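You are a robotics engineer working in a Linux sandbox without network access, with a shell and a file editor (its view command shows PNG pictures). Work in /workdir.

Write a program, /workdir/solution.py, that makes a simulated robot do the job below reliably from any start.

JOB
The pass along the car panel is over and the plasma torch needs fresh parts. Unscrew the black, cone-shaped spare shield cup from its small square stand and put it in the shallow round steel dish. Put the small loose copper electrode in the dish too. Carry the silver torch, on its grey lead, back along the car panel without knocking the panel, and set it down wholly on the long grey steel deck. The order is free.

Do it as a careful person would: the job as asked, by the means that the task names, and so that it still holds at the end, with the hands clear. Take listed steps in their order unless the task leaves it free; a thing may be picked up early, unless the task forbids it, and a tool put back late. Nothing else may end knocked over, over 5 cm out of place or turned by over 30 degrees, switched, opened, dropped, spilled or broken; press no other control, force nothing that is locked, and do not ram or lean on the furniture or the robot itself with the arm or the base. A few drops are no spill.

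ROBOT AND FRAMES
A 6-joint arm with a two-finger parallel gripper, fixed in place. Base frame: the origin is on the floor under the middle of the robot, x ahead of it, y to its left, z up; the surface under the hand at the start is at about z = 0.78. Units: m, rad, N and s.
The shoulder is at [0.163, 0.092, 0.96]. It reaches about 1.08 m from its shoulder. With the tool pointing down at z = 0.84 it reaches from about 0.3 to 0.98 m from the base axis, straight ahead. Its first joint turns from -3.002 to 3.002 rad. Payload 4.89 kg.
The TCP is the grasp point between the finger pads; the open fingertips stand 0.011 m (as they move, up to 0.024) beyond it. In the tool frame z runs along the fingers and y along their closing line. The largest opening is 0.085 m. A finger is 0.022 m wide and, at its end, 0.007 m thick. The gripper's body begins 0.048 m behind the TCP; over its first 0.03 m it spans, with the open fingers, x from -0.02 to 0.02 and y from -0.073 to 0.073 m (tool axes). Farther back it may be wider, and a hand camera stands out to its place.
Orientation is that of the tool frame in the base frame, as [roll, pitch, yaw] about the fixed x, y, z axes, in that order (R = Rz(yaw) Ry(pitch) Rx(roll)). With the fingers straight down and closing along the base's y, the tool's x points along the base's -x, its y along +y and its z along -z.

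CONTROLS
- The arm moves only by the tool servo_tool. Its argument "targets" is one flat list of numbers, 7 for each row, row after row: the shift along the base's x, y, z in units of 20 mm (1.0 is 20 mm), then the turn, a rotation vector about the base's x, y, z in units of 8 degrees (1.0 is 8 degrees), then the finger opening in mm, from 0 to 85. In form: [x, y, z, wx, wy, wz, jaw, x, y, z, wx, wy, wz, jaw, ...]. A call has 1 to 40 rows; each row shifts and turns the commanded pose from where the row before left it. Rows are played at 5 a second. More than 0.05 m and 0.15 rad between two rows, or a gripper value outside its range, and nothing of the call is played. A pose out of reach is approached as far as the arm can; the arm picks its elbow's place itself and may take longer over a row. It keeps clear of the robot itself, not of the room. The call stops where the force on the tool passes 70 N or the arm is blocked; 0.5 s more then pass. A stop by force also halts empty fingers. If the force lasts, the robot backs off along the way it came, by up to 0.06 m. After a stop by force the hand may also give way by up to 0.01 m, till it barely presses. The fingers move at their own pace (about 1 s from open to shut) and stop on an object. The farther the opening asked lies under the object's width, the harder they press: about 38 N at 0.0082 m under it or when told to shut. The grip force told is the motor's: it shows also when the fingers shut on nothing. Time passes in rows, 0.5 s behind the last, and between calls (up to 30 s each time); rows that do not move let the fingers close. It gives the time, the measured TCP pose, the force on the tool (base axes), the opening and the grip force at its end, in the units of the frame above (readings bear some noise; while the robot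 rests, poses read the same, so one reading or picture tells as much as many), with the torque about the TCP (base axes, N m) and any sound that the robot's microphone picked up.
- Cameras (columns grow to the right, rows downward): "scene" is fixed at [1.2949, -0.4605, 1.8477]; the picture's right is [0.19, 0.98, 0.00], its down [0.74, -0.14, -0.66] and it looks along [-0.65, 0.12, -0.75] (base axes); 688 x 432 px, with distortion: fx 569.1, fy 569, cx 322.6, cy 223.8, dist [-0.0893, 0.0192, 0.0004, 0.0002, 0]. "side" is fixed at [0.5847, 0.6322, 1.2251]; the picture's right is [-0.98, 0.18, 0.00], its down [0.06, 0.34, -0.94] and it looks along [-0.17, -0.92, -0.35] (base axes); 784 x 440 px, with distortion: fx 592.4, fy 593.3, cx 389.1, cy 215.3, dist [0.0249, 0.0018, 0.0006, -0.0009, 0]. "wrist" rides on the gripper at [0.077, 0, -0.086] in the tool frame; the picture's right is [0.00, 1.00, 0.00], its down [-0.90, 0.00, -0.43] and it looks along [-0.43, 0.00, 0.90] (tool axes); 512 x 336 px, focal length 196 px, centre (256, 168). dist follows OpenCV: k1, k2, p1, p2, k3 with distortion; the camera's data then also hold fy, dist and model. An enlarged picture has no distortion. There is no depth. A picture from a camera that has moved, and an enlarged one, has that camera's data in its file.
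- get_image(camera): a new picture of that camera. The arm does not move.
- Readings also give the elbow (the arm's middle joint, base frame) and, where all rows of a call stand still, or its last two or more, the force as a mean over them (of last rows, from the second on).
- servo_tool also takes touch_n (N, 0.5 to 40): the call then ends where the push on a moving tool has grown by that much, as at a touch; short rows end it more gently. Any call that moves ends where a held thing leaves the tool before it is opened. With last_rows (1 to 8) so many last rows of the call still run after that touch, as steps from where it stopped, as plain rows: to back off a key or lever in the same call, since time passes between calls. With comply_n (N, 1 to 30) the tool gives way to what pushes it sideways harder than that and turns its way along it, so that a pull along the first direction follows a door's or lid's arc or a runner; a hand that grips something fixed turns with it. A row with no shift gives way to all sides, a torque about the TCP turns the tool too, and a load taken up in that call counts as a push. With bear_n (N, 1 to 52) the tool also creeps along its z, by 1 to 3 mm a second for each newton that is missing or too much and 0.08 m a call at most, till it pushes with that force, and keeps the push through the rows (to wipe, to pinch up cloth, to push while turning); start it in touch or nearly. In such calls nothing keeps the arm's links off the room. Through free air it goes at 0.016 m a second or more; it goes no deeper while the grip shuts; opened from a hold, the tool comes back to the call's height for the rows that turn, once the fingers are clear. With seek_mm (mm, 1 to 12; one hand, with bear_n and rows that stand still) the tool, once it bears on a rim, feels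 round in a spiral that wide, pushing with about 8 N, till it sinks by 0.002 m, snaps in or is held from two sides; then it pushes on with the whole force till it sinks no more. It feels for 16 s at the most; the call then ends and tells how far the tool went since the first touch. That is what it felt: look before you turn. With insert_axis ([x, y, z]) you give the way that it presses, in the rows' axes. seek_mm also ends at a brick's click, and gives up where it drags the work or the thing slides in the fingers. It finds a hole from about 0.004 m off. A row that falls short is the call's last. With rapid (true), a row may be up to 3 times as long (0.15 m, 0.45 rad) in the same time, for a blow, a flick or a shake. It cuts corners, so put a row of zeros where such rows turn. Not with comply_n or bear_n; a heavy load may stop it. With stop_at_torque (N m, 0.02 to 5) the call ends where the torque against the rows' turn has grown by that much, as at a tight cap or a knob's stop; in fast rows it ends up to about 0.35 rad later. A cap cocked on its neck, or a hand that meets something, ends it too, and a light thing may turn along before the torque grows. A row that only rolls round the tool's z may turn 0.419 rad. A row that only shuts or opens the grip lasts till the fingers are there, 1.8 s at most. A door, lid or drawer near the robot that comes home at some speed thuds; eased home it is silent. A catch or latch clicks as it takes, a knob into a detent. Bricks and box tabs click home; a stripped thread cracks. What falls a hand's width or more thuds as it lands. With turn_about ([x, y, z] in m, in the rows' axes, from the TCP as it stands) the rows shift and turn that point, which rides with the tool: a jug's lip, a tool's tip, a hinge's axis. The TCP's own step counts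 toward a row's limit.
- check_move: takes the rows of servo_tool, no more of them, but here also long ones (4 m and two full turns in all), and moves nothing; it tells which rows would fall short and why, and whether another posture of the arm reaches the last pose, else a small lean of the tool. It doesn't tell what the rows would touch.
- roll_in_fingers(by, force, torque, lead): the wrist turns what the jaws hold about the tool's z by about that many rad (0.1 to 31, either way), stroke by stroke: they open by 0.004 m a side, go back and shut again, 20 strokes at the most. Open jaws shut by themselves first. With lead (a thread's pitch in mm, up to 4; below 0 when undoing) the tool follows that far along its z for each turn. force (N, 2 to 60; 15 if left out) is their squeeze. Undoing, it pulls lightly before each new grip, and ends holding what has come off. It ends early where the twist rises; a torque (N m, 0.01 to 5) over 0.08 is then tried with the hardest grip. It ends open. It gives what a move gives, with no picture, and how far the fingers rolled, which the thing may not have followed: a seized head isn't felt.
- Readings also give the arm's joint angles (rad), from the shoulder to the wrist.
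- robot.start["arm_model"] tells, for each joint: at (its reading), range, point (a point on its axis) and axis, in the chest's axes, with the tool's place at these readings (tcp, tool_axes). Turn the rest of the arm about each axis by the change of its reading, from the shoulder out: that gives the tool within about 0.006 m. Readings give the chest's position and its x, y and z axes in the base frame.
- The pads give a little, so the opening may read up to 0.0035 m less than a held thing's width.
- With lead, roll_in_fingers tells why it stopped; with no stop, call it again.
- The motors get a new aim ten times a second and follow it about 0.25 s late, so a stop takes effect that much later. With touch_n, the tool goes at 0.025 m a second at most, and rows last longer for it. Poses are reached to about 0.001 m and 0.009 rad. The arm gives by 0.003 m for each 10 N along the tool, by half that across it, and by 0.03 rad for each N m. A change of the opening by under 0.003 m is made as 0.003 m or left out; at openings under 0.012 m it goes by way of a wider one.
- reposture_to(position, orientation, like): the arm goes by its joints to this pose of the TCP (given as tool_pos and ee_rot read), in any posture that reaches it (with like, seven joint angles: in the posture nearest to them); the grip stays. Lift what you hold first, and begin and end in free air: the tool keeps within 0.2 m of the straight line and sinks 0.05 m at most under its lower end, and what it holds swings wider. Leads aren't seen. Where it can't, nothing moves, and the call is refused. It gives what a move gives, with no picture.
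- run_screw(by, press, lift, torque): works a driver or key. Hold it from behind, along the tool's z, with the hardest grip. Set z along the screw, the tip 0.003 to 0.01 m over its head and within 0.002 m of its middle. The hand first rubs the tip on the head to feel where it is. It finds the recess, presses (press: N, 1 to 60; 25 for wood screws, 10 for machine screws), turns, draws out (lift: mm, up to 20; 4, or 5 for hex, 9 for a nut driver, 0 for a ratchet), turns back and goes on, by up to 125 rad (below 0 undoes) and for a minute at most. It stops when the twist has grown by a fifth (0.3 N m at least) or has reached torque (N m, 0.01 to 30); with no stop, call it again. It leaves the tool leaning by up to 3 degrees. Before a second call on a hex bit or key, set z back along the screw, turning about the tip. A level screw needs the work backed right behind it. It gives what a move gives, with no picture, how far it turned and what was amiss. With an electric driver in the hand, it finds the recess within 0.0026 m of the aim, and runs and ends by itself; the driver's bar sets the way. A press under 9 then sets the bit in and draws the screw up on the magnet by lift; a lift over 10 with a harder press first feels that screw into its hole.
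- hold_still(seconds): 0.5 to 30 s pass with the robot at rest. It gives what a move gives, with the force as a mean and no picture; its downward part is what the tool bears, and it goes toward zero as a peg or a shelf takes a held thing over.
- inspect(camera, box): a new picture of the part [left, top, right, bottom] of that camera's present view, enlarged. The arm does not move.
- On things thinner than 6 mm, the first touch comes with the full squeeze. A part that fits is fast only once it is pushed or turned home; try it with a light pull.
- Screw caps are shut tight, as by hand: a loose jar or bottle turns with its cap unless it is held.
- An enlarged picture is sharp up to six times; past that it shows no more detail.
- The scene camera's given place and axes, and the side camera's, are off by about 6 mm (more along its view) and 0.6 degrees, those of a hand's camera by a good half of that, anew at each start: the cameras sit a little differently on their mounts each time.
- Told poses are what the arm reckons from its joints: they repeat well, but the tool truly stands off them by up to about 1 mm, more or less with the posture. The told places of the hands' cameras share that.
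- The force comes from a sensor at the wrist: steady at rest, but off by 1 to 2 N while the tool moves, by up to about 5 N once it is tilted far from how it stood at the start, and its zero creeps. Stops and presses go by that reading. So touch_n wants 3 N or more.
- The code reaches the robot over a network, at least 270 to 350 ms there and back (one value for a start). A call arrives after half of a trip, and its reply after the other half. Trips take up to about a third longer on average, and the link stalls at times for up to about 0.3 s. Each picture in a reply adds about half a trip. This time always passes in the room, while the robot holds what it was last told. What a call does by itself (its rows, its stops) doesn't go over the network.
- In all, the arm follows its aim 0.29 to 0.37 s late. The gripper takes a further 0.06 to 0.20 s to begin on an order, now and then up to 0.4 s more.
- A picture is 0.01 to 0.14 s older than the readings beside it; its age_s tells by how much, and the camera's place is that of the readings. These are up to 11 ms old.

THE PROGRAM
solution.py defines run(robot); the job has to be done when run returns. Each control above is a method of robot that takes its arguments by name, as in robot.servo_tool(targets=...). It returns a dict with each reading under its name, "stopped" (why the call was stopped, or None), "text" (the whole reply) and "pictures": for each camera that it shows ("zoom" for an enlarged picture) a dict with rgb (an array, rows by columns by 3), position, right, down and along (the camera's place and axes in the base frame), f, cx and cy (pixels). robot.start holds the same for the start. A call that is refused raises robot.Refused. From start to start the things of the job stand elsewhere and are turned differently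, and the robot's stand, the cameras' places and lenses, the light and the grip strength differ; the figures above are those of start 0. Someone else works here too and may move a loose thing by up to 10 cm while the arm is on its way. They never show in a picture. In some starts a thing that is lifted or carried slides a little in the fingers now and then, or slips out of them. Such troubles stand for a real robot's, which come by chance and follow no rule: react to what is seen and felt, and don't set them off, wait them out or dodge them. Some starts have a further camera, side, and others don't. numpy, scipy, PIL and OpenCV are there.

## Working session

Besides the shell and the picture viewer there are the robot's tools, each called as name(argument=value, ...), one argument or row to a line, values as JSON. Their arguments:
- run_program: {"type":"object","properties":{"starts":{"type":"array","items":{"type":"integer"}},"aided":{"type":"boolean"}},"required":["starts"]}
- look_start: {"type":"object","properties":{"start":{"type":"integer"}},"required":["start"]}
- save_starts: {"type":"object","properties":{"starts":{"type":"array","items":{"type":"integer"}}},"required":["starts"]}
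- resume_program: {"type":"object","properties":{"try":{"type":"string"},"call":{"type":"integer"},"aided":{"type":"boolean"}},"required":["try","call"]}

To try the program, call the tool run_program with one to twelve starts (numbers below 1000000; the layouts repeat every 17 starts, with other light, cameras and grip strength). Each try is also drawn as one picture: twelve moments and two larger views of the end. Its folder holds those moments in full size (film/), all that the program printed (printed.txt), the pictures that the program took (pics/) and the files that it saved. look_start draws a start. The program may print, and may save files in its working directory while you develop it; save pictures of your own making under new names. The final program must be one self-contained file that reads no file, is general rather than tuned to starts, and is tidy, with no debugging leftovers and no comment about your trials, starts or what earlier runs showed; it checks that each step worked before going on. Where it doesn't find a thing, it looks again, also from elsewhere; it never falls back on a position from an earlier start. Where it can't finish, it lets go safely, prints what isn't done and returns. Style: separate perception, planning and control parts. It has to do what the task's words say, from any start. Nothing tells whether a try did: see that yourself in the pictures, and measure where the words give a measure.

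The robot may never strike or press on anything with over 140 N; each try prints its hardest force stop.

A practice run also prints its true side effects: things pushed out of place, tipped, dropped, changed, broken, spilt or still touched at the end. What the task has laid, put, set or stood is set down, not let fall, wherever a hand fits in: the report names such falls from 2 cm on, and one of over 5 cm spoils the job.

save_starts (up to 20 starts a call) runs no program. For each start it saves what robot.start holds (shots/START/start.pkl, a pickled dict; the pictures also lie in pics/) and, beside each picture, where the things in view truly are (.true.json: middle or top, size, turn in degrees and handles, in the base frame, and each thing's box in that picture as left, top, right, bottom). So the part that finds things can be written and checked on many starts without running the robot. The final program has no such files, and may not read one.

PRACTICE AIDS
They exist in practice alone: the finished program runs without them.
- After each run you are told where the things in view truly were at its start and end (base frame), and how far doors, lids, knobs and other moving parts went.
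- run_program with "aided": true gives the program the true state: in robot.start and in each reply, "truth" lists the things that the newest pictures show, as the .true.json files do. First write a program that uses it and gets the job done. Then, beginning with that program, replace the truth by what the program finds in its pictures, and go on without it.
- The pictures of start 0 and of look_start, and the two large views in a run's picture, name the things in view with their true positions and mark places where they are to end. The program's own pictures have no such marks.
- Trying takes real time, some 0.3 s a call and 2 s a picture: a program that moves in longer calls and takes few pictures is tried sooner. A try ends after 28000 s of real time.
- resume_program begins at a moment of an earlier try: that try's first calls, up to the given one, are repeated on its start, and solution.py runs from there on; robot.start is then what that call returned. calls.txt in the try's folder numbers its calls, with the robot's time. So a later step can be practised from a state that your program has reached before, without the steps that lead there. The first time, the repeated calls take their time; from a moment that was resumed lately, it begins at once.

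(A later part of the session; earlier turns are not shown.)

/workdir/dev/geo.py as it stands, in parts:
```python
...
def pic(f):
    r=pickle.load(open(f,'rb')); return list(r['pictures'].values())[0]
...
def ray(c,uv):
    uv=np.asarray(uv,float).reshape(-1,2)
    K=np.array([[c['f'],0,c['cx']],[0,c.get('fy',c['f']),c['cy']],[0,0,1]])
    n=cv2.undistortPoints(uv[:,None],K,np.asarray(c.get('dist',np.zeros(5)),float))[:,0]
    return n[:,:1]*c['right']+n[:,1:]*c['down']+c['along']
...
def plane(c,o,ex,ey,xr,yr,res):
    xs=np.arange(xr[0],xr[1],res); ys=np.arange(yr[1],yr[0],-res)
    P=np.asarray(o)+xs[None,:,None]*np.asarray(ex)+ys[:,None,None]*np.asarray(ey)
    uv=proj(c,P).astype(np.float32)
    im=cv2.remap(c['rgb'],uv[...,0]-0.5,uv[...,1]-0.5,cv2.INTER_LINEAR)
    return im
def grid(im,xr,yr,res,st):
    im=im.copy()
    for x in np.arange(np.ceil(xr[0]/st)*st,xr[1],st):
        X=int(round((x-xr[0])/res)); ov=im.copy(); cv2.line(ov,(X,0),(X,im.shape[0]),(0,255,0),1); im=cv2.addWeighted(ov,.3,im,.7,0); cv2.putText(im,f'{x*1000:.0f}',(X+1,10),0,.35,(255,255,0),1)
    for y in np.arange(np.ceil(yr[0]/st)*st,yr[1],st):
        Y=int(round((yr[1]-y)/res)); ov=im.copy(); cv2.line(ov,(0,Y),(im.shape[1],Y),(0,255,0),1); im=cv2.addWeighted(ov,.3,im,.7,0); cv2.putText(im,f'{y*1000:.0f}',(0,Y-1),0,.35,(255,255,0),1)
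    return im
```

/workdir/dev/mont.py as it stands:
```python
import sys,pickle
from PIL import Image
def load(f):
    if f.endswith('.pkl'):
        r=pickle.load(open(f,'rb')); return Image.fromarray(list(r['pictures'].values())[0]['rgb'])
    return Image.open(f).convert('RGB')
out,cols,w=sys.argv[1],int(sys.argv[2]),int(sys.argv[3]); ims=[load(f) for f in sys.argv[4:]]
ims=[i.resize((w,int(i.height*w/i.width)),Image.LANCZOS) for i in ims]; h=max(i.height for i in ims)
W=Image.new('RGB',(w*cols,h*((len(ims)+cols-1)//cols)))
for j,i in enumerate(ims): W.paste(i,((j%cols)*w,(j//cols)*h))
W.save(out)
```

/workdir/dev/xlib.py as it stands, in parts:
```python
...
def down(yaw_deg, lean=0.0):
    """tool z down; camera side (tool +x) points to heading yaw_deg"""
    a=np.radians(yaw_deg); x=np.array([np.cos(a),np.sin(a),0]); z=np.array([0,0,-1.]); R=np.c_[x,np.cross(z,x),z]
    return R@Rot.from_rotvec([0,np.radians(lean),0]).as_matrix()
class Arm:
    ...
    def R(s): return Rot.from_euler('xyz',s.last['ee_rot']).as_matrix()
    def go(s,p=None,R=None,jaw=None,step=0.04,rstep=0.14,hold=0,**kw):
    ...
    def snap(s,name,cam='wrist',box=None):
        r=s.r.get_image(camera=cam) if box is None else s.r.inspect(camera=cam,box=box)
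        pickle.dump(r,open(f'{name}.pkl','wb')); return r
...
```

run_program(
  starts=[0],
  aided=true,
)

```text
start 0: the program ran to its end; ended at 221 s after 93 calls; force stops 0; side effects: cup peg was pushed out of place; cup peg/cap is still touched; picture: runs/008_start0/film.png
truly, at the start (base frame, m): left cup stand middle [0.624, -0.083, 0.797], turned 135.0 degrees; spare shield cup middle [0.624, -0.083, 0.84], turned 135.0 degrees; steel parts dish middle [0.481, 0.054, 0.801], turned -135.0 degrees; spare electrode middle [0.789, -0.247, 0.785], turned -92.0 degrees; plasma torch middle [0.227, -0.636, 0.871], turned 133.0 degrees; steel deck top [1.068, -0.502, 0.78], turned 135.0 degrees; near right strap nut middle [0.527, -0.465, 0.812], turned 135.0 degrees; near right strap middle [0.554, -0.466, 0.805], turned to -0.0 degrees (shut 0.0, open 50.0); shield cup middle [0.309, -0.558, 0.809], turned 133.0 degrees
truly, at the end (base frame, m): left cup stand middle [0.624, -0.083, 0.797], turned -90.0 degrees; spare shield cup middle [0.624, -0.083, 0.882], turned -103.0 degrees; steel parts dish middle [0.481, 0.054, 0.801], turned -135.0 degrees; spare electrode middle [0.789, -0.247, 0.785], turned -92.0 degrees; plasma torch middle [0.227, -0.636, 0.871], turned 133.0 degrees; steel deck top [1.068, -0.502, 0.78], turned 135.0 degrees; tape measure middle [0.571, 0.154, 0.813], turned -145.0 degrees; near right strap middle [0.554, -0.466, 0.805], turned to -0.0 degrees (shut 0.0, open 50.0); near right strap nut middle [0.527, -0.465, 0.812], turned 135.0 degrees
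truly, parts that move: near right strap turns from 0 (shut) to 50 (open) degrees: -0 at the start, -0 to -0 on the way, -0 at the end
.9, 1.5, 14.5] Tz -0.29 gap 0.0495 None | ([0.625, -0.083, 0.842], -83.0, 0) ([0.625, -0.083, 0.797], 59.0, 0) 
grip t 108.1 z 0.8343 j6 2.412 F [-1.2, -0.3, 1.4] Tz 0.01 gap 0.0488 None | ([0.624, -0.083, 0.842], -83.0, 0) ([0.624, -0.083, 0.797], 59.0, 0) 
turn t 113.8 z 0.831 j6 -0.093 F [0.7, -1.2, 15.8] Tz -0.3 gap 0.0488 None | ([0.626, -0.083, 0.842], 59.0, 0) ([0.626, -0.083, 0.797], -158.0, 0) 
turn t 116.7 z 0.831 j6 -2.606 F [-0.1, 0.2, 16.9] Tz -0.36 gap 0.0488 None | ([0.625, -0.083, 0.842], -157.0, 0) ([0.625, -0.083, 0.797], -14.0, 0) 
grip t 129.9 z 0.8344 j6 2.409 F [-0.9, -0.6, 1.1] Tz 0.02 gap 0.0491 None | ([0.624, -0.083, 0.842], -156.0, 0) ([0.624, -0.083, 0.797], -14.0, 0) 
turn t 135.4 z 0.8309 j6 -0.094 F [0.6, -0.7, 14.0] Tz -0.32 gap 0.0488 None | ([0.625, -0.082, 0.842], -18.0, 0) ([0.625, -0.082, 0.797], 125.0, 0) 
turn t 138.2 z 0.8309 j6 -2.613 F [0.0, -0.7, 14.9] Tz -0.31 gap 0.0488 None | ([0.625, -0.083, 0.842], 126.0, 0) ([0.625, -0.083, 0.797], -91.0, 0) 
grip t 155.5 z 0.8347 j6 2.41 F [-1.0, -1.0, 1.0] Tz 0.02 gap 0.0491 None | ([0.624, -0.083, 0.842], 127.0, 0) ([0.624, -0.083, 0.797], -91.0, 0) 
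turn t 161.1 z 0.8335 j6 -0.103 F [-3.2, 0.6, 15.7] Tz -0.07 gap 0.0488 None | ([0.625, -0.083, 0.842], -92.0, 0) ([0.624, -0.083, 0.797], -91.0, 0) 
turn t 164.0 z 0.8335 j6 -2.609 F [0.2, 2.0, 15.1] Tz -0.05 gap 0.0488 None | ([0.625, -0.083, 0.842], 51.0, 0) ([0.624, -0.083, 0.797], -91.0, 0) 
grip t 179.3 z 0.836 j6 2.412 F [-1.0, -0.4, 1.9] Tz 0.03 gap 0.0495 None | ([0.624, -0.083, 0.842], 51.0, 0) ([0.624, -0.083, 0.797], -91.0, 0) 
turn t 184.8 z 0.8356 j6 -0.098 F [-1.9, -0.4, 14.0] Tz -0.06 gap 0.0495 None | ([0.625, -0.083, 0.842], -166.0, 0) ([0.624, -0.083, 0.797], -90.0, 0) 
turn t 188.0 z 0.8341 j6 -2.613 F [-1.6, -0.1, 14.6] Tz -0.06 gap 0.0488 None | ([0.625, -0.083, 0.842], -26.0, 0) ([0.624, -0.083, 0.797], -90.0, 0) 
grip t 203.2 z 0.8373 j6 2.409 F [0.3, -0.9, 1.6] Tz 0.02 gap 0.0495 None | ([0.624, -0.082, 0.842], -27.0, 0) ([0.624, -0.083, 0.797], -90.0, 0) 
turn t 208.9 z 0.8358 j6 -0.105 F [-2.2, 0.3, 16.8] Tz -0.07 gap 0.0488 None | ([0.625, -0.083, 0.842], 113.0, 0) ([0.624, -0.083, 0.797], -90.0, 0) 
turn t 211.8 z 0.8355 j6 -2.611 F [-1.6, -0.1, 14.7] Tz -0.05 gap 0.0488 None | ([0.625, -0.083, 0.842], -104.0, 0) ([0.624, -0.083, 0.797], -90.0, 0) 
lift t 219.3 z 0.8757 j6 -2.615 F [-0.4, -1.0, 0.1] Tz -0.01 gap 0.0488 None | ([0.624, -0.083, 0.882], -103.0, 0) ([0.624, -0.083, 0.797], -90.0, 0)
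```

```bash
cd /workdir; head -n -17 runs/008*/printed.txt | cut -c1-170
```

```text
grip t 14.2 z 0.8324 j6 2.412 F [-0.9, -0.6, 0.7] Tz 0.0 gap 0.0499 None | ([0.624, -0.083, 0.84], 135.0, 0) ([0.624, -0.083, 0.797], 135.0, 0) 
turn t 19.7 z 0.8293 j6 -0.101 F [-8.5, 2.3, 41.5] Tz -0.05 gap 0.0499 None | ([0.625, -0.083, 0.84], -81.0, 0) ([0.625, -0.083, 0.797], 135.0, 0) 
turn t 22.5 z 0.8297 j6 -2.609 F [-7.0, 0.0, 41.3] Tz -0.06 gap 0.0499 None | ([0.625, -0.083, 0.841], 62.0, 0) ([0.625, -0.083, 0.797], 135.0, 0) 
hold t 26.4 z 0.8299 j6 -2.613 F [0.5, 0.2, 1.3] Tz 0.0 gap 0.0499 None | ([0.624, -0.082, 0.841], 63.0, 0) ([0.624, -0.082, 0.797], 135.0, 0) 
       ['mean force: [0.67, 0.21, 1.29]']
pull t 29.3 z 0.8321 j6 -2.613 F [-0.8, -1.0, 0.6] Tz -0.01 gap 0.0499 None | ([0.624, -0.082, 0.843], 63.0, 0) ([0.624, -0.082, 0.799], 135.0, 0) 
       ['mean force: [-0.67, -0.58, 1.09]', "joints allow a turn about the tool's z of: [5.585, -0.349]"]
hold t 31.2 z 0.8321 j6 -2.613 F [-0.3, -1.0, 0.9] Tz -0.01 gap 0.0499 None | ([0.624, -0.082, 0.843], 63.0, 0) ([0.624, -0.082, 0.799], 135.0, 0) 
       ['mean force: [-0.57, -1.15, 0.71]']
pull t 33.0 z 0.8357 j6 -2.613 F [-1.1, -1.0, -3.9] Tz 0.0 gap 0.0499 None | ([0.624, -0.082, 0.847], 63.0, 0) ([0.624, -0.082, 0.803], 135.0, 0) 
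       ['mean force: [-1.02, -0.96, -3.49]', "joints allow a turn about the tool's z of: [5.585, -0.349]"]
hold t 35.0 z 0.8356 j6 -2.613 F [-1.1, -1.1, -3.9] Tz 0.0 gap 0.0499 None | ([0.624, -0.082, 0.847], 63.0, 0) ([0.624, -0.082, 0.803], 135.0, 0) 
       ['mean force: [-0.97, -0.85, -4.04]']
down t 38.0 z 0.83 j6 -2.613 F [-0.6, -0.6, -2.4] Tz -0.01 gap 0.0499 None | ([0.623, -0.082, 0.841], 63.0, 0) ([0.623, -0.082, 0.797], 135.0, 0) 
grip t 49.3 z 0.8329 j6 2.403 F [-0.7, -0.6, 1.3] Tz 0.01 gap 0.0499 None | ([0.624, -0.083, 0.841], 63.0, 0) ([0.624, -0.083, 0.797], 135.0, 0) 
turn t 54.8 z 0.8336 j6 -0.106 F [-4.3, 0.5, 14.6] Tz -0.04 gap 0.0499 None | ([0.624, -0.083, 0.842], -154.0, 0) ([0.624, -0.083, 0.797], 135.0, 0) 
turn t 57.7 z 0.834 j6 -2.613 F [-4.6, 0.5, 13.9] Tz -0.07 gap 0.0499 None | ([0.624, -0.083, 0.842], -10.0, 0) ([0.624, -0.083, 0.797], 135.0, 0) 
hold t 65.8 z 0.834 j6 -2.616 F [-0.9, -1.0, 0.0] Tz 0.0 gap 0.0499 None | ([0.624, -0.083, 0.842], -10.0, 0) ([0.624, -0.083, 0.797], 135.0, 0) 
       ['mean force: [-0.79, -1.04, 0.17]']
pull t 67.8 z 0.8367 j6 -2.616 F [-0.4, -0.7, 0.3] Tz 0.0 gap 0.0499 None | ([0.624, -0.083, 0.845], -10.0, 0) ([0.624, -0.083, 0.797], 135.0, 0) 
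       ['mean force: [-0.79, -0.86, 0.09]', "joints allow a turn about the tool's z of: [5.585, -0.349]"]
hold t 69.8 z 0.8367 j6 -2.616 F [-1.1, -0.8, 0.0] Tz 0.01 gap 0.0499 None | ([0.624, -0.083, 0.845], -10.0, 0) ([0.624, -0.083, 0.797], 135.0, 0) 
       ['mean force: [-0.73, -0.89, 0.2]']
pull t 71.6 z 0.8397 j6 -2.616 F [-0.9, -1.1, -0.7] Tz -0.01 gap 0.0499 None | ([0.624, -0.083, 0.848], -10.0, 0) ([0.624, -0.083, 0.797], 135.0, 0) 
       ['mean force: [-0.65, -0.93, -0.35]', "joints allow a turn about the tool's z of: [5.585, -0.349]"]
hold t 73.5 z 0.8396 j6 -2.616 F [-0.5, -1.2, -0.6] Tz -0.01 gap 0.0499 None | ([0.624, -0.083, 0.848], -10.0, 0) ([0.624, -0.083, 0.797], 135.0, 0) 
       ['mean force: [-0.57, -1.02, -0.41]']
down t 75.5 z 0.8339 j6 -2.616 F [-1.0, 0.2, 0.3] Tz 0.02 gap 0.0499 None | ([0.624, -0.083, 0.842], -10.0, 0) ([0.624, -0.083, 0.797], 135.0, 0) 
grip t 86.7 z 0.837 j6 2.41 F [0.5, -1.7, 0.9] Tz 0.0 gap 0.0491 None | ([0.624, -0.083, 0.842], -10.0, 0) ([0.624, -0.083, 0.797], 135.0, 0) 
turn t 92.1 z 0.831 j6 -0.098 F [-0.4, 0.9, 15.0] Tz -0.33 gap 0.0495 None | ([0.625, -0.083, 0.842], 133.0, 0) ([0.625, -0.083, 0.797], -84.0, 0) 
```

```bash
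cd /workdir/dev; cat > lay.py <<'E'
import json,glob,numpy as np
U=np.array([1,-1,0])/2**.5; V=np.array([1,1,0])/2**.5
def truth(i):
    T={}
    for f in glob.glob(f'/workdir/shots/{i}/pics/*.true.json'):
        for t in json.load(open(f))['things']: T[t['name']]=t
    return T
def corner(T):
    return np.array(T['plasma torch']['centre'])*[1,1,0]+np.array([0.3327-0.227,-0.0353+0.636,0])
if __name__=='__main__':
  for i in range(17):
    T=truth(i); o=corner(T)
    print(i,'o uv',np.round([o@U,o@V],3),*[f"{n.split()[-1]} {(np.array(T[n]['centre'])-o)@U:.3f},{(np.array(T[n]['centre'])-o)@V:.3f} " for n in ('left cup stand','steel parts dish','spare electrode','plasma torch','tape measure') if n in T])
E
python3 lay.py; python3 -c "
from geo import *; from lay import *
from PIL import Image
d='../runs/002_start0/'
o=corner(truth(0)); up=np.array([0,0,1.])
xr=(-1.0,.4); yr=(-.7,.0)
A=grid(plane(pic(d+'t0.pkl'),o+up*.78,V,-U,xr,yr,.001),xr,yr,.001,.05)
Image.fromarray(A).save('a.png')
def tri(obs):
    A=np.zeros((3,3)); b=np.zeros(3)
    for f,uv in obs:
        c=pic(d+f); r=ray(c,uv)[0]; r/=np.linalg.norm(r); M=np.eye(3)-np.outer(r,r); A+=M; b+=M@c['position']
    p=np.linalg.solve(A,b); return np.round([(p-o)@U,(p-o)@V,p[2]],3)
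k=512/680
print('flange corner',tri([('t0.pkl',(386*k,195*k)),('t1.pkl',((1170-680)*k,192*k)),('t2.pkl',(485*k,(694-446)*k))]))
print('flange notch',tri([('t0.pkl',(185*k,232*k)),('t1.pkl',((945-680)*k,231*k)),('t2.pkl',(268*k,(720-446)*k))]))
"
```

```text
0 o uv [0.26 0.21] stand 0.240,0.172  dish 0.042,0.168  electrode 0.472,0.173  torch 0.350,-0.500 
1 o uv [0.26 0.26] stand 0.240,0.184  dish 0.245,0.319  electrode 0.465,0.189  torch 0.350,-0.500  measure 0.035,0.314 
2 o uv [0.26 0.21] stand 0.320,0.070  dish 0.269,0.307  electrode 0.394,0.325  torch 0.350,-0.500 
3 o uv [0.26 0.26] stand 0.240,0.098  dish 0.279,0.330  electrode 0.457,0.115  torch 0.350,-0.500 
4 o uv [0.31 0.21] stand 0.240,0.205  dish 0.130,0.324  electrode 0.272,0.288  torch 0.350,-0.500 
5 o uv [0.31 0.26] stand 0.308,0.070  dish 0.199,0.189  electrode 0.508,0.220  torch 0.350,-0.500  measure 0.103,0.200 
6 o uv [0.31 0.26] stand 0.240,0.103  dish 0.238,0.251  electrode 0.066,0.362  torch 0.350,-0.500  measure 0.034,0.232 
7 o uv [0.26 0.21] stand 0.240,0.036  dish 0.199,0.324  electrode 0.275,0.114  torch 0.350,-0.500  measure 0.035,0.165 
8 o uv [0.26 0.21] stand 0.332,0.070  dish 0.222,0.190  electrode 0.408,0.264  torch 0.350,-0.500  measure 0.127,0.199 
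9 o uv [0.26  0.311] stand 0.323,0.069  dish 0.213,0.189  electrode 0.341,0.331  torch 0.350,-0.500 
10 o uv [0.26 0.21] stand 0.240,0.102  dish 0.129,0.222  electrode 0.253,0.371  torch 0.350,-0.500 
11 o uv [0.31  0.311] stand 0.240,0.196  dish 0.130,0.316  electrode 0.451,0.163  torch 0.350,-0.500  measure 0.035,0.326 
12 o uv [0.31 0.26] stand 0.273,0.070  dish 0.163,0.190  electrode 0.264,0.271  torch 0.350,-0.500 
13 o uv [0.26 0.21] stand 0.280,0.070  dish 0.207,0.229  electrode 0.397,0.292  torch 0.350,-0.500  measure 0.075,0.200 
14 o uv [0.26  0.311] stand 0.240,0.193  dish 0.170,0.330  electrode 0.383,0.368  torch 0.350,-0.500  measure 0.035,0.324 
15 o uv [0.31  0.311] stand 0.285,0.069  dish 0.175,0.190  electrode 0.305,0.265  torch 0.350,-0.500  measure 0.080,0.199 
16 o uv [0.31 0.26] stand 0.239,0.106  dish 0.156,0.306  electrode 0.105,0.184  torch 0.350,-0.500 
flange corner [ 0.368 -0.277  0.836]
flange notch [ 0.434 -0.619  0.835]
```

View /workdir/dev/a.png

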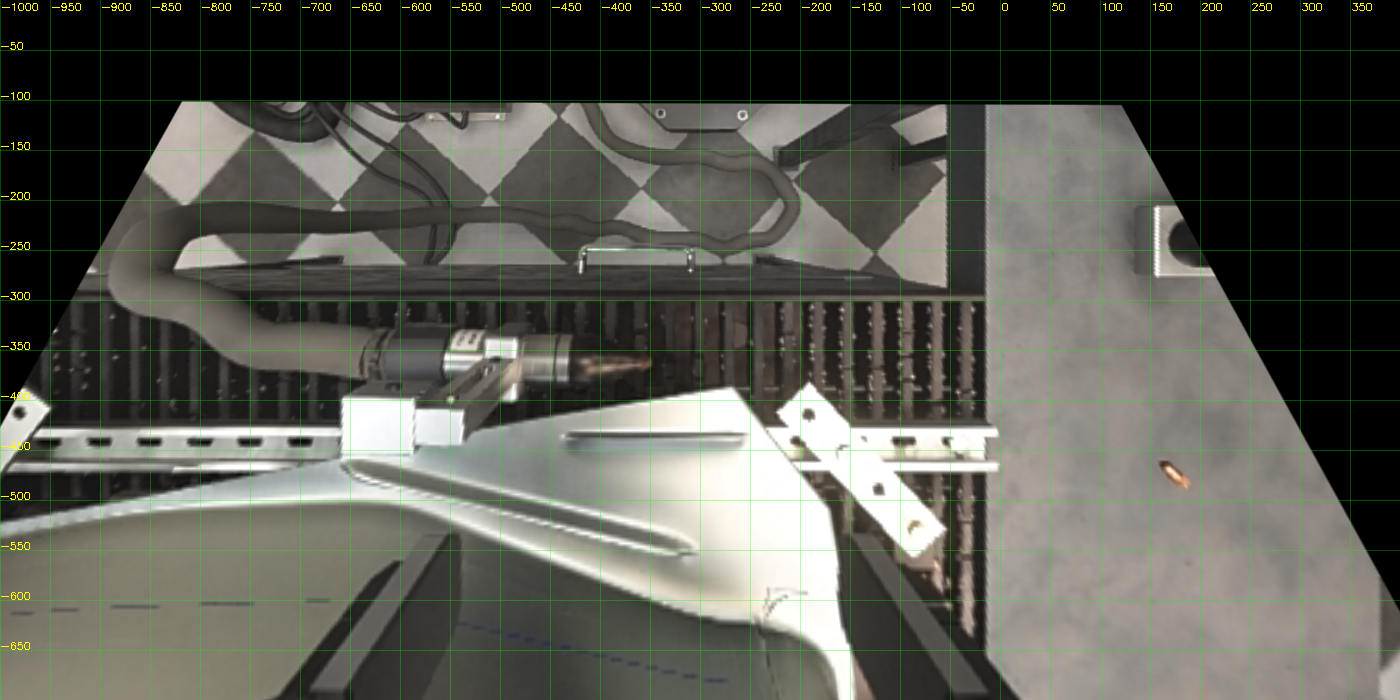

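```bash
cd /workdir; cat > dev/x2.py <<'E'
U=np.array([1,-1,0])/2**.5; V=np.array([1,1,0])/2**.5; Z=np.array([0,0,1.])
def run(robot):
    a=Arm(robot); T=truth(robot.start); a.show=lambda *k:None
    tc=np.array(T['plasma torch']['centre']); o=tc*[1,1,0]+np.array([0.3327-0.227,-0.0353+0.636,0])
    def uv(p): p=np.array(p)-o; return [round(float(x),4) for x in (p@U,p@V,p[2])]
    def P(u,v,z): return o+u*U+v*V+z*Z
    def brief(tag):
        l=a.last; T=truth(l); F=np.array(l['ft_force']); M=np.array(l['ft_torque'])
        print(tag,'t',l['time'],uv(l['tool_pos']),'F',np.round([F@U,F@V,F[2]],1),'M',np.round([M@U,M@V,M[2]],2),'gap',l['finger_gap'],l['stopped'],'|',*[(uv(T[n]['centre']),T[n]['yaw'],T[n]['tilt'],T[n]['foot_top_z'][0]) for n in ('plasma torch',) if n in T])
    ax=np.array([np.cos(np.radians(43)),np.sin(np.radians(43)),0])
    g=tc-0.021*ax; g[2]=0.946
    a.go(P(.25,0,1.12),down(135)); a.go(P(.3,-.4,1.08),down(43)); a.go(g+Z*.08,down(43),jaw=70,hold=2); a.snap('g0'); brief('above')
    a.go(g,down(43),touch_n=6,hold=2); brief('at'); a.snap('g1')
    a.go(jaw=0,hold=3); brief('grip')
    a.go(a.p+Z*.03,step=.005,hold=3); brief('lift'); a.snap('s0','side'); a.snap('w0')
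    k=1
    for w in [(.32,-.5,.98),(.31,-.4,1.02),(.31,-.3,1.02),(.32,-.2,1.02),(.36,-.1,1.02),(.41,0,1.02),(.44,.08,1.02),(.44,.16,1.02),(.44,.16,.98)]:
        a.go(P(*w),step=.015,hold=3); brief('go'); a.snap(f's{k}','side'); a.snap(f'w{k}'); a.snap(f'c{k}','scene'); k+=1
    a.go(P(.44,.16,.94),step=.004,hold=3); brief('down')
    a.go(jaw=70,hold=3); brief('open')
    a.go(a.p+Z*.1,hold=3); a.snap('s10','side'); a.snap('w10');a.snap('c10','scene'); brief('up')
E
cat dev/xlib.py dev/x2.py > solution.py
```

```text
(no output)
```

run_program(
  starts=[8],
  aided=true,
)

```text
start 8: the program ran to its end; ended at 74 s after 52 calls; force stops 0; side effects: none; picture: runs/009_start8/film.png
truly, at the start (base frame, m): left cup stand middle [0.617, -0.221, 0.797], turned 135.0 degrees; spare shield cup middle [0.617, -0.221, 0.84], turned 135.0 degrees; steel parts dish middle [0.624, -0.058, 0.801], turned 135.0 degrees; spare electrode middle [0.808, -0.137, 0.785], turned 95.0 degrees; plasma torch middle [0.227, -0.636, 0.871], turned 133.0 degrees; steel deck top [1.068, -0.502, 0.78], turned 135.0 degrees; tape measure middle [0.563, 0.016, 0.813], turned -145.0 degrees
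truly, at the end (base frame, m): left cup stand middle [0.617, -0.221, 0.797], turned 135.0 degrees; spare shield cup middle [0.617, -0.221, 0.84], turned 135.0 degrees; steel parts dish middle [0.624, -0.058, 0.801], turned 135.0 degrees; spare electrode middle [0.808, -0.137, 0.785], turned 95.0 degrees; plasma torch middle [0.759, -0.222, 0.872], turned 123.0 degrees; shield cup middle [0.854, -0.162, 0.81], turned 123.0 degrees; near right strap middle [0.554, -0.466, 0.805], turned to -0.0 degrees (shut 0.0, open 50.0); tape measure middle [0.563, 0.016, 0.813], turned -145.0 degrees; near right strap nut middle [0.527, -0.465, 0.812], turned 135.0 degrees
truly, parts that move: near right strap turns from 0 (shut) to 50 (open) degrees: -0 at the start, -0 to -0 on the way, -0 at the end
above t 9.0 [0.3494, -0.5205, 1.0255] F [0.4 0.1 0.7] M [-0.01  0.04  0.  ] gap 0.0705 None | ([0.35, -0.4995, 0.871], 133.0, 90, 0.78)
at t 14.2 [0.3497, -0.5206, 0.9469] F [0.8 0.1 1.1] M [-0.02  0.12  0.01] gap 0.0705 None | ([0.35, -0.4995, 0.871], 133.0, 90, 0.78)
grip t 17.3 [0.3493, -0.5207, 0.947] F [-1.7 -0.4  0.9] M [0.02 0.08 0.08] gap 0.036 None | ([0.35, -0.4995, 0.871], 134.0, 90, 0.78)
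lift t 20.4 [0.3495, -0.5206, 0.9762] F [ -0.8  -0.6 -15.8] M [ 0.13  0.01 -0.24] gap 0.036 None | ([0.3507, -0.4974, 0.901], 133.0, 88, 0.806)
go t 23.7 [0.3208, -0.4997, 0.9795] F [  1.2  -0.5 -16. ] M [ 0.2  -0.01  0.1 ] gap 0.036 None | ([0.3224, -0.4748, 0.905], 133.0, 86, 0.806)
go t 28.7 [0.3099, -0.4, 1.0216] F [ -0.2  -0.9 -16.7] M [ 0.33 -0.28  0.07] gap 0.036 None | ([0.3118, -0.3736, 0.947], 133.0, 85, 0.846)
go t 33.3 [0.3099, -0.3001, 1.02] F [  0.4  -1.4 -17. ] M [ 0.28 -0.17  0.1 ] gap 0.036 None | ([0.3111, -0.2739, 0.945], 133.0, 85, 0.844)
go t 38.0 [0.3195, -0.2004, 1.0199] F [ -0.6  -2.5 -17.2] M [ 0.36 -0.3   0.09] gap 0.036 None | ([0.321, -0.1735, 0.946], 133.0, 85, 0.844)
go t 43.0 [0.3601, -0.0991, 1.0198] F [ -0.8  -3.  -16.9] M [ 0.01 -0.07 -0.04] gap 0.036 None | ([0.3606, -0.0731, 0.945], 133.0, 85, 0.845)
go t 47.9 [0.4103, -0.001, 1.0191] F [ -1.9  -3.5 -17.4] M [-0.03  0.24 -0.45] gap 0.036 None | ([0.4108, 0.0238, 0.944], 132.0, 86, 0.846)
go t 52.5 [0.439, 0.0794, 1.0196] F [ -3.5  -4.6 -18. ] M [-0.31  0.44 -0.71] gap 0.036 None | ([0.4391, 0.103, 0.943], 131.0, 87, 0.847)
go t 56.9 [0.4405, 0.1605, 1.0194] F [ -3.5  -4.6 -17.4] M [-0.1   0.28 -0.63] gap 0.036 None | ([0.4398, 0.1843, 0.944], 131.0, 87, 0.846)
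go t 60.8 [0.4397, 0.1607, 0.9822] F [ -2.5  -2.9 -15.5] M [-0.19  0.3  -0.6 ] gap 0.036 None | ([0.4398, 0.1829, 0.905], 131.0, 89, 0.811)
down t 66.3 [0.4402, 0.1609, 0.9527] F [-7.5 -1.1 12.6] M [-0.38  0.57 -0.76] gap 0.036 None | ([0.4405, 0.1779, 0.873], 131.0, 94, 0.774)
open t 69.6 [0.4397, 0.1604, 0.9539] F [ 0.4 -0.   0.3] M [0.02 0.05 0.  ] gap 0.0708 None | ([0.4335, 0.1694, 0.872], 123.0, 90, 0.78)
up t 71.8 [0.4412, 0.16, 1.0401] F [0.8 0.1 0.4] M [-0.01  0.11  0.01] gap 0.0708 None | ([0.4335, 0.1694, 0.872], 123.0, 90, 0.78)
```

```bash
cd /workdir/runs/009*; head -n 5 printed.txt; python3 ../../dev/mont.py ../../dev/a.png 3 660 s0.pkl s3.pkl s6.pkl s8.pkl s10.pkl c10.pkl g0.pkl w0.pkl w10.pkl
```

```text
above t 9.0 [0.3494, -0.5205, 1.0255] F [0.4 0.1 0.7] M [-0.01  0.04  0.  ] gap 0.0705 None | ([0.35, -0.4995, 0.871], 133.0, 90, 0.78)
at t 14.2 [0.3497, -0.5206, 0.9469] F [0.8 0.1 1.1] M [-0.02  0.12  0.01] gap 0.0705 None | ([0.35, -0.4995, 0.871], 133.0, 90, 0.78)
grip t 17.3 [0.3493, -0.5207, 0.947] F [-1.7 -0.4  0.9] M [0.02 0.08 0.08] gap 0.036 None | ([0.35, -0.4995, 0.871], 134.0, 90, 0.78)
lift t 20.4 [0.3495, -0.5206, 0.9762] F [ -0.8  -0.6 -15.8] M [ 0.13  0.01 -0.24] gap 0.036 None | ([0.3507, -0.4974, 0.901], 133.0, 88, 0.806)
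go t 23.7 [0.3208, -0.4997, 0.9795] F [  1.2  -0.5 -16. ] M [ 0.2  -0.01  0.1 ] gap 0.036 None | ([0.3224, -0.4748, 0.905], 133.0, 86, 0.806)
```

View /workdir/dev/a.png

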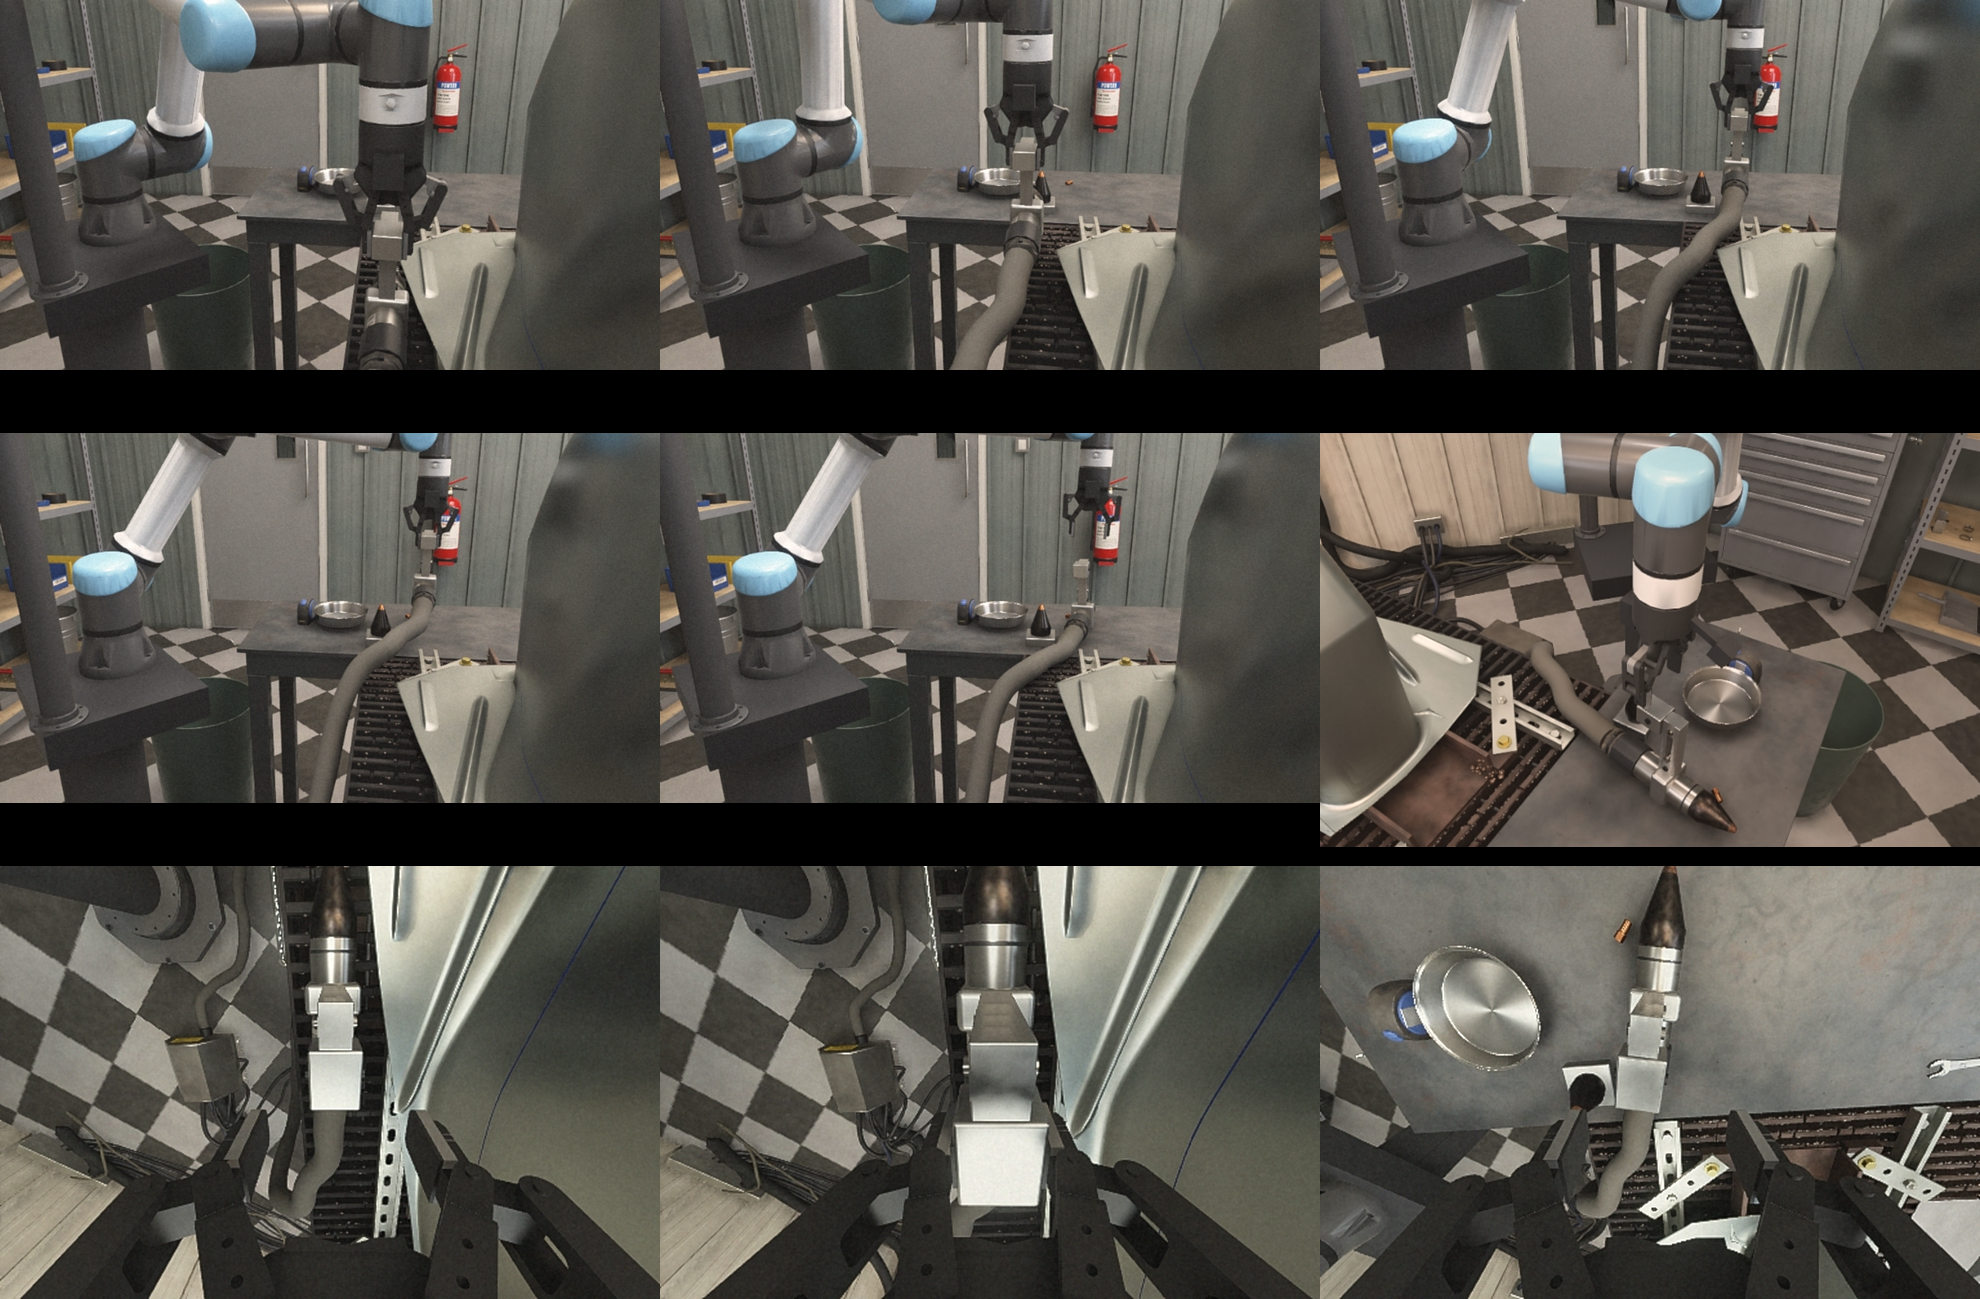

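```bash
cd /workdir; python3 -c "
import pickle,numpy as np
from scipy.spatial.transform import Rotation as Rot
for i in range(17):
    s=pickle.load(open(f'shots/{i}/start.pkl','rb')); c=s['pictures']['wrist']; R=Rot.from_euler('xyz',s['ee_rot']).as_matrix()
    print(i,np.round(R.T@(c['position']-s['tool_pos']),4),np.round(R.T@c['along'],3),np.round(R.T@c['right'],3))
" | head -17
cat > dev/x3.py <<'E'
U=np.array([1,-1,0])/2**.5; V=np.array([1,1,0])/2**.5; Z=np.array([0,0,1.])
def proj(c,P):
    P=np.asarray(P,float)-c['position']; z=P@c['along']; return np.array([c['f']*(P@c['right'])/z+c['cx'],c['f']*(P@c['down'])/z+c['cy']])
class J:
    def __init__(s,robot):
        s.r=robot; s.a=Arm(robot); s.a.show=s.note; s.T={}; s.n=0; s.upd(robot.start)
        tc=np.array(s.T['plasma torch']['centre']); s.o=tc*[1,1,0]+np.array([0.3327-0.227,-0.0353+0.636,0])
    def note(s,*k):
        l=s.a.last; s.upd(l)
        ex=[x for x in l['text'].split('\n') if x.split(':')[0] not in ('time','tool_pos','ee_rot','ft_force','ft_torque','finger_gap','grip_force','joint angles','elbow','chest position','chest axes','mean force',"joints allow a turn about the tool's z of")]
        if ex: print('   NOTE',l['time'],s.uv(l['tool_pos']),l['ft_force'],l['finger_gap'],ex)
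    def upd(s,r):
        for n,t in truth(r).items():
            if n in s.T and n in ('left cup stand','steel parts dish','spare electrode','plasma torch','spare shield cup','tape measure') and n not in getattr(s,'held',()):
                d=np.linalg.norm(np.array(t['centre'])-s.T[n]['centre'])
                if d>0.008: print('   MOVED',n,r['time'],s.uv(s.T[n]['centre']),s.uv(t['centre']),s.T[n]['yaw'],t['yaw'],t['tilt'],'tcp',s.uv(s.a.p))
            s.T[n]=t
    def uv(s,p): p=np.array(p)-s.o; return [round(float(x),4) for x in (p@U,p@V,p[2])]
    def P(s,u,v,z): return s.o+u*U+v*V+z*Z
    def C(s,n): return np.array(s.T[n]['centre'])
    def snap(s,name,at=None,half=0.08):
        if at is None: r=s.r.get_image(camera='wrist'); s.cam=r['pictures']['wrist']
        else:
            m=s.mount; R=s.a.R; c=dict(position=s.a.p+R@m[0],right=R@m[1],down=R@m[2],along=R@m[3],f=195.8,cx=256,cy=168)
            uv=proj(c,at); h=max(30,195.8*half/((at-c['position'])@c['along'])); w=h*512/336
            r=s.r.inspect(camera='wrist',box=[int(max(0,uv[0]-w)),int(max(0,uv[1]-h)),int(min(512,uv[0]+w)),int(min(336,uv[1]+h))])
        s.upd(r); r['T']=dict(s.T); r['tool']=(s.a.p,s.a.R); pickle.dump(r,open(f'{s.n:02d}_{name}.pkl','wb')); s.n+=1
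    def st(s,tag,n):
        l=s.a.last; t=s.T[n]; print(tag,l['time'],s.uv(l['tool_pos']),l['ft_force'],l['finger_gap'],l['grip_force'],'|',s.uv(t['centre']),t['yaw'],t['tilt'],t['foot_top_z'][0])
    def go(s,p,h=None,lean=0,**kw):
        a=s.a
        if h is not None:
            cur=np.degrees(np.arctan2(a.R[1,0],a.R[0,0]))%360
            if abs(cur-h)>150: a.go((a.p+p)/2,down((cur+h)/2),**kw)
        return a.go(p,None if h is None else down(h,lean),**kw)
    def sv(s,rs,**kw):
        s.a.last=s.r.servo_tool(targets=[float(v) for r in rs for v in r],**kw); s.note()
    def ease(s,base):
        for _ in range(4):
            e=s.a.last['ft_force'][2]-base
            if e<1.5: break
            s.sv([[0,0,e*0.0004/0.02/2,0,0,0,s.a.jaw]]*2+[[0]*6+[s.a.jaw]]*2)
def near(h,mid=180,per=180): return (h-mid+per/2)%per-per/2+mid
def run(robot):
    j=J(robot); a=j.a; c=robot.start['pictures']['wrist']; R=a.R
    j.mount=[R.T@(c['position']-a.p)]+[R.T@c[k] for k in ('right','down','along')]
    azs=[-70,-40,-10,20]
    for az in azs:
        r=np.radians(az); j.go(np.array([.06+.5*np.cos(r),.5*np.sin(r),1.15]),az+180,-20); j.snap('sweep')
    for u in (.15,.42): j.go(j.P(u,.19,1.10),225); j.snap('deck')
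    E,D,K,S,Tn='spare electrode','steel parts dish','spare shield cup','left cup stand','plasma torch'
    for t in range(3):
        for k in range(3):
            e=j.C(E); h=near(j.T[E]['yaw']+90); j.go(e*[1,1,0]+.91*Z,h,jaw=85); j.snap('e'); j.snap('ez',e,.05)
            if np.linalg.norm(j.C(E)-e)<.003: break
        e=j.C(E); j.go(e*[1,1,0]+.83*Z,jaw=40); j.snap('elow',e,.03); e=j.C(E); j.go(e*[1,1,0]+.8055*Z,touch_n=5); a.go(jaw=0,hold=2); j.st('e grip',E); j.held=(E,)
        if j.go(a.p*[1,1,0]+.91*Z,step=.02)['stopped']: j.held=(); j.go(a.p*[1,1,0]+.91*Z,jaw=85); j.snap('elost'); j.st('e lost',E); continue
        j.snap('eheld'); d=j.C(D)
        if j.go(d*[1,1,0]+.91*Z,180,step=.02)['stopped']: j.held=(); j.go(a.p*[1,1,0]+.95*Z,jaw=85); j.snap('elost'); j.st('e lost',E); continue
        j.snap('dish_e'); d=j.C(D); j.st('e carried',E)
        j.go(d*[1,1,0]+.91*Z-.03*U); j.go(a.p*[1,1,0]+.83*Z); j.go(a.p*[1,1,0]+.80*Z,touch_n=4); j.st('e touch',E)
        a.go(jaw=26,hold=2); j.go(a.p*[1,1,0]+.93*Z); j.st('e put',E); j.held=(); a.go(jaw=85); j.snap('dish1'); j.snap('dish1z',d,.09); break
    for k in range(3):
        c=j.C(K); j.go(c*[1,1,0]+.92*Z,225); j.snap('c'); j.snap('cz',c,.07); j.go(c*[1,1,0]+.92*Z,45); j.snap('cz',c,.07)
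        if np.linalg.norm(j.C(K)-c)<.003: break
    c=j.C(K); j1=np.degrees(a.last['joint angles'][0]); h0=j1+25
    j.go(c*[1,1,0]+.90*Z,h0,jaw=72); z=.8325; j.go(c*[1,1,0]+z*Z,touch_n=6,hold=2); j.snap('cgrip'); base=a.last['ft_force'][2]
    turns=[(18,40),(10+TEST,6)]
    for i,(n,f) in enumerate(turns):
        a.go(jaw=0,hold=2); j.sv([[0]*7]*8,bear_n=f); j.sv([[0,0,0,0,0,2,0]]*n,bear_n=f); j.st('turned',K); j.st('   stand',S); j.ease(base); j.snap('cturned')
        if i==0:
            a.go(jaw=72,hold=2); j.go(c*[1,1,0]+(z+.008)*Z); j.sv([[0,0,0,0,0,-2.9,72]]*12); j.go(c*[1,1,0]+(z+.001)*Z,h0,hold=2)
    j.held=(K,)
    j.go(a.p+.01*Z,step=.005,hold=3); j.st('cup up',K); j.st('   stand',S); j.snap('cup_up')
    while j.C(S)[2]>.80:
        print('STILL ON'); j.go(a.p-.01*Z,step=.005,hold=3); a.go(jaw=72,hold=2); j.go(c*[1,1,0]+(z+.008)*Z); j.sv([[0,0,0,0,0,-2.9,72]]*4); j.go(c*[1,1,0]+(z+.0015)*Z,hold=2)
        a.go(jaw=0,hold=2); j.sv([[0]*7]*8,bear_n=6); j.sv([[0,0,0,0,0,2,0]]*3,bear_n=6); j.ease(base); j.go(a.p+.01*Z,step=.005,hold=3); j.st('cup up',K); j.st('   stand',S)
    st=j.go(a.p*[1,1,0]+.87*Z,step=.01)['stopped'] or j.go(a.p,225)['stopped']; j.snap('cheld'); d=j.C(D)
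    st=st or j.go(d*[1,1,0]+.87*Z+.015*U,step=.02)['stopped']; j.snap('dish_c'); j.st('c carried',K)
    if not st:
        d=j.C(D); j.go(d*[1,1,0]+.87*Z+.015*U); j.go(a.p*[1,1,0]+.835*Z); j.go(a.p*[1,1,0]+.80*Z,touch_n=4); j.st('c touch',K); a.go(jaw=64,hold=2)
    j.held=(); j.go(a.p*[1,1,0]+.95*Z); a.go(jaw=85); j.st('c put',K); j.snap('dish2'); j.snap('dish2z',j.C(K),.09)
    j.go(j.P(.35,.19,1.10),225); j.snap('deck2'); j.go(j.P(.28,-.2,1.12),135); j.snap('lane')
    for t in range(3):
        for k in range(3):
            tc=j.C(Tn); y=j.T[Tn]['yaw']-90; ax=np.array([np.cos(np.radians(y)),np.sin(np.radians(y)),0]); g=tc*[1,1,0]-0.021*ax
            if j.T[Tn]['foot_top_z'][1]<.95: j.st('TORCH FELL',Tn); j.go(g+1.05*Z,135); j.snap('tfell'); j.snap('tfellz',tc,.16); return
            j.go(g+1.10*Z,135); j.snap('t'); j.go(g+1.04*Z,y+180); j.snap('t'); j.go(g+1.04*Z,y); j.snap('t'); j.snap('tz',g+.96*Z,.05)
            if np.linalg.norm(j.C(Tn)-tc)<.003: break
        j.go(g+.944*Z,jaw=70,touch_n=6); a.go(jaw=0,hold=2); j.snap('tgrip'); j.st('t grip',Tn); j.held=(Tn,)
        v0=j.uv(g)[1]; u0=j.uv(g)[0]
        way=[(u0,v0,.96)]+[w for w in [(.32,-.47,.96),(.32,-.2,.96),(.32,-.17,1.0),(.38,-.06,1.0),(.44,.08,1.0),(.44,.17,1.0),(.44,.17,.97)] if w[1]>v0]
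        for w in way:
            st=j.go(j.P(*w),43,step=.012)['stopped']; j.st('t go',Tn)
            if st: break
            if w[1] in (-.2,.08): j.snap('theld')
        if st: j.held=(); j.go(a.p*[1,1,0]+1.08*Z,jaw=85); j.snap('tlost'); j.st('t lost',Tn); continue
        j.go(a.p-.04*Z,touch_n=12); j.st('t touch',Tn); a.go(jaw=70,hold=2); j.go(a.p*[1,1,0]+1.08*Z); j.held=(); j.snap('tput'); j.st('t put',Tn)
        j.go(j.P(.35,.17,1.12),135); j.snap('end'); break
TEST=2
E
cat dev/xlib.py dev/x3.py > solution.py
```

```text
0 [ 0.0764  0.0003 -0.0852] [-0.431 -0.     0.902] [-0.001  1.    -0.   ]
1 [ 0.0766 -0.0006 -0.0846] [-0.431  0.     0.903] [ 0.001  1.    -0.   ]
2 [ 0.0763  0.0003 -0.0845] [-0.43  -0.     0.903] [-0.  1.  0.]
3 [ 0.0771 -0.0001 -0.0847] [-0.431  0.     0.902] [-0.001  1.    -0.001]
4 [ 0.0771  0.0005 -0.0849] [-0.43  -0.002  0.903] [-0.003  1.     0.   ]
5 [ 0.0769  0.0004 -0.0849] [-0.429 -0.001  0.903] [0.002 1.    0.002]
6 [ 0.0769  0.0009 -0.0847] [-0.432 -0.002  0.902] [-0.001  1.     0.001]
7 [ 0.0764  0.0004 -0.085 ] [-0.43   0.     0.903] [-0.001  1.    -0.001]
8 [ 0.0767 -0.0004 -0.0843] [-0.431 -0.     0.903] [-0.  1.  0.]
9 [ 0.0756 -0.     -0.0826] [-0.432  0.001  0.902] [ 0.001  1.    -0.   ]
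10 [ 0.0765  0.0003 -0.0843] [-0.43   0.001  0.903] [-0.     1.    -0.001]
11 [ 0.0765 -0.0003 -0.0846] [-0.427  0.002  0.904] [ 0.001  1.    -0.002]
12 [ 0.0769  0.0003 -0.0849] [-0.43   0.001  0.903] [ 0.     1.    -0.001]
13 [ 0.0772 -0.0003 -0.0846] [-0.431 -0.002  0.902] [-0.001  1.     0.001]
14 [ 0.0764 -0.     -0.0846] [-0.43  -0.     0.903] [-0.001  1.     0.   ]
15 [ 0.0768 -0.0004 -0.0848] [-0.43   0.001  0.903] [ 0.001  1.    -0.001]
16 [ 0.0764 -0.0004 -0.0849] [-0.429  0.     0.903] [-0.  1. -0.]
```

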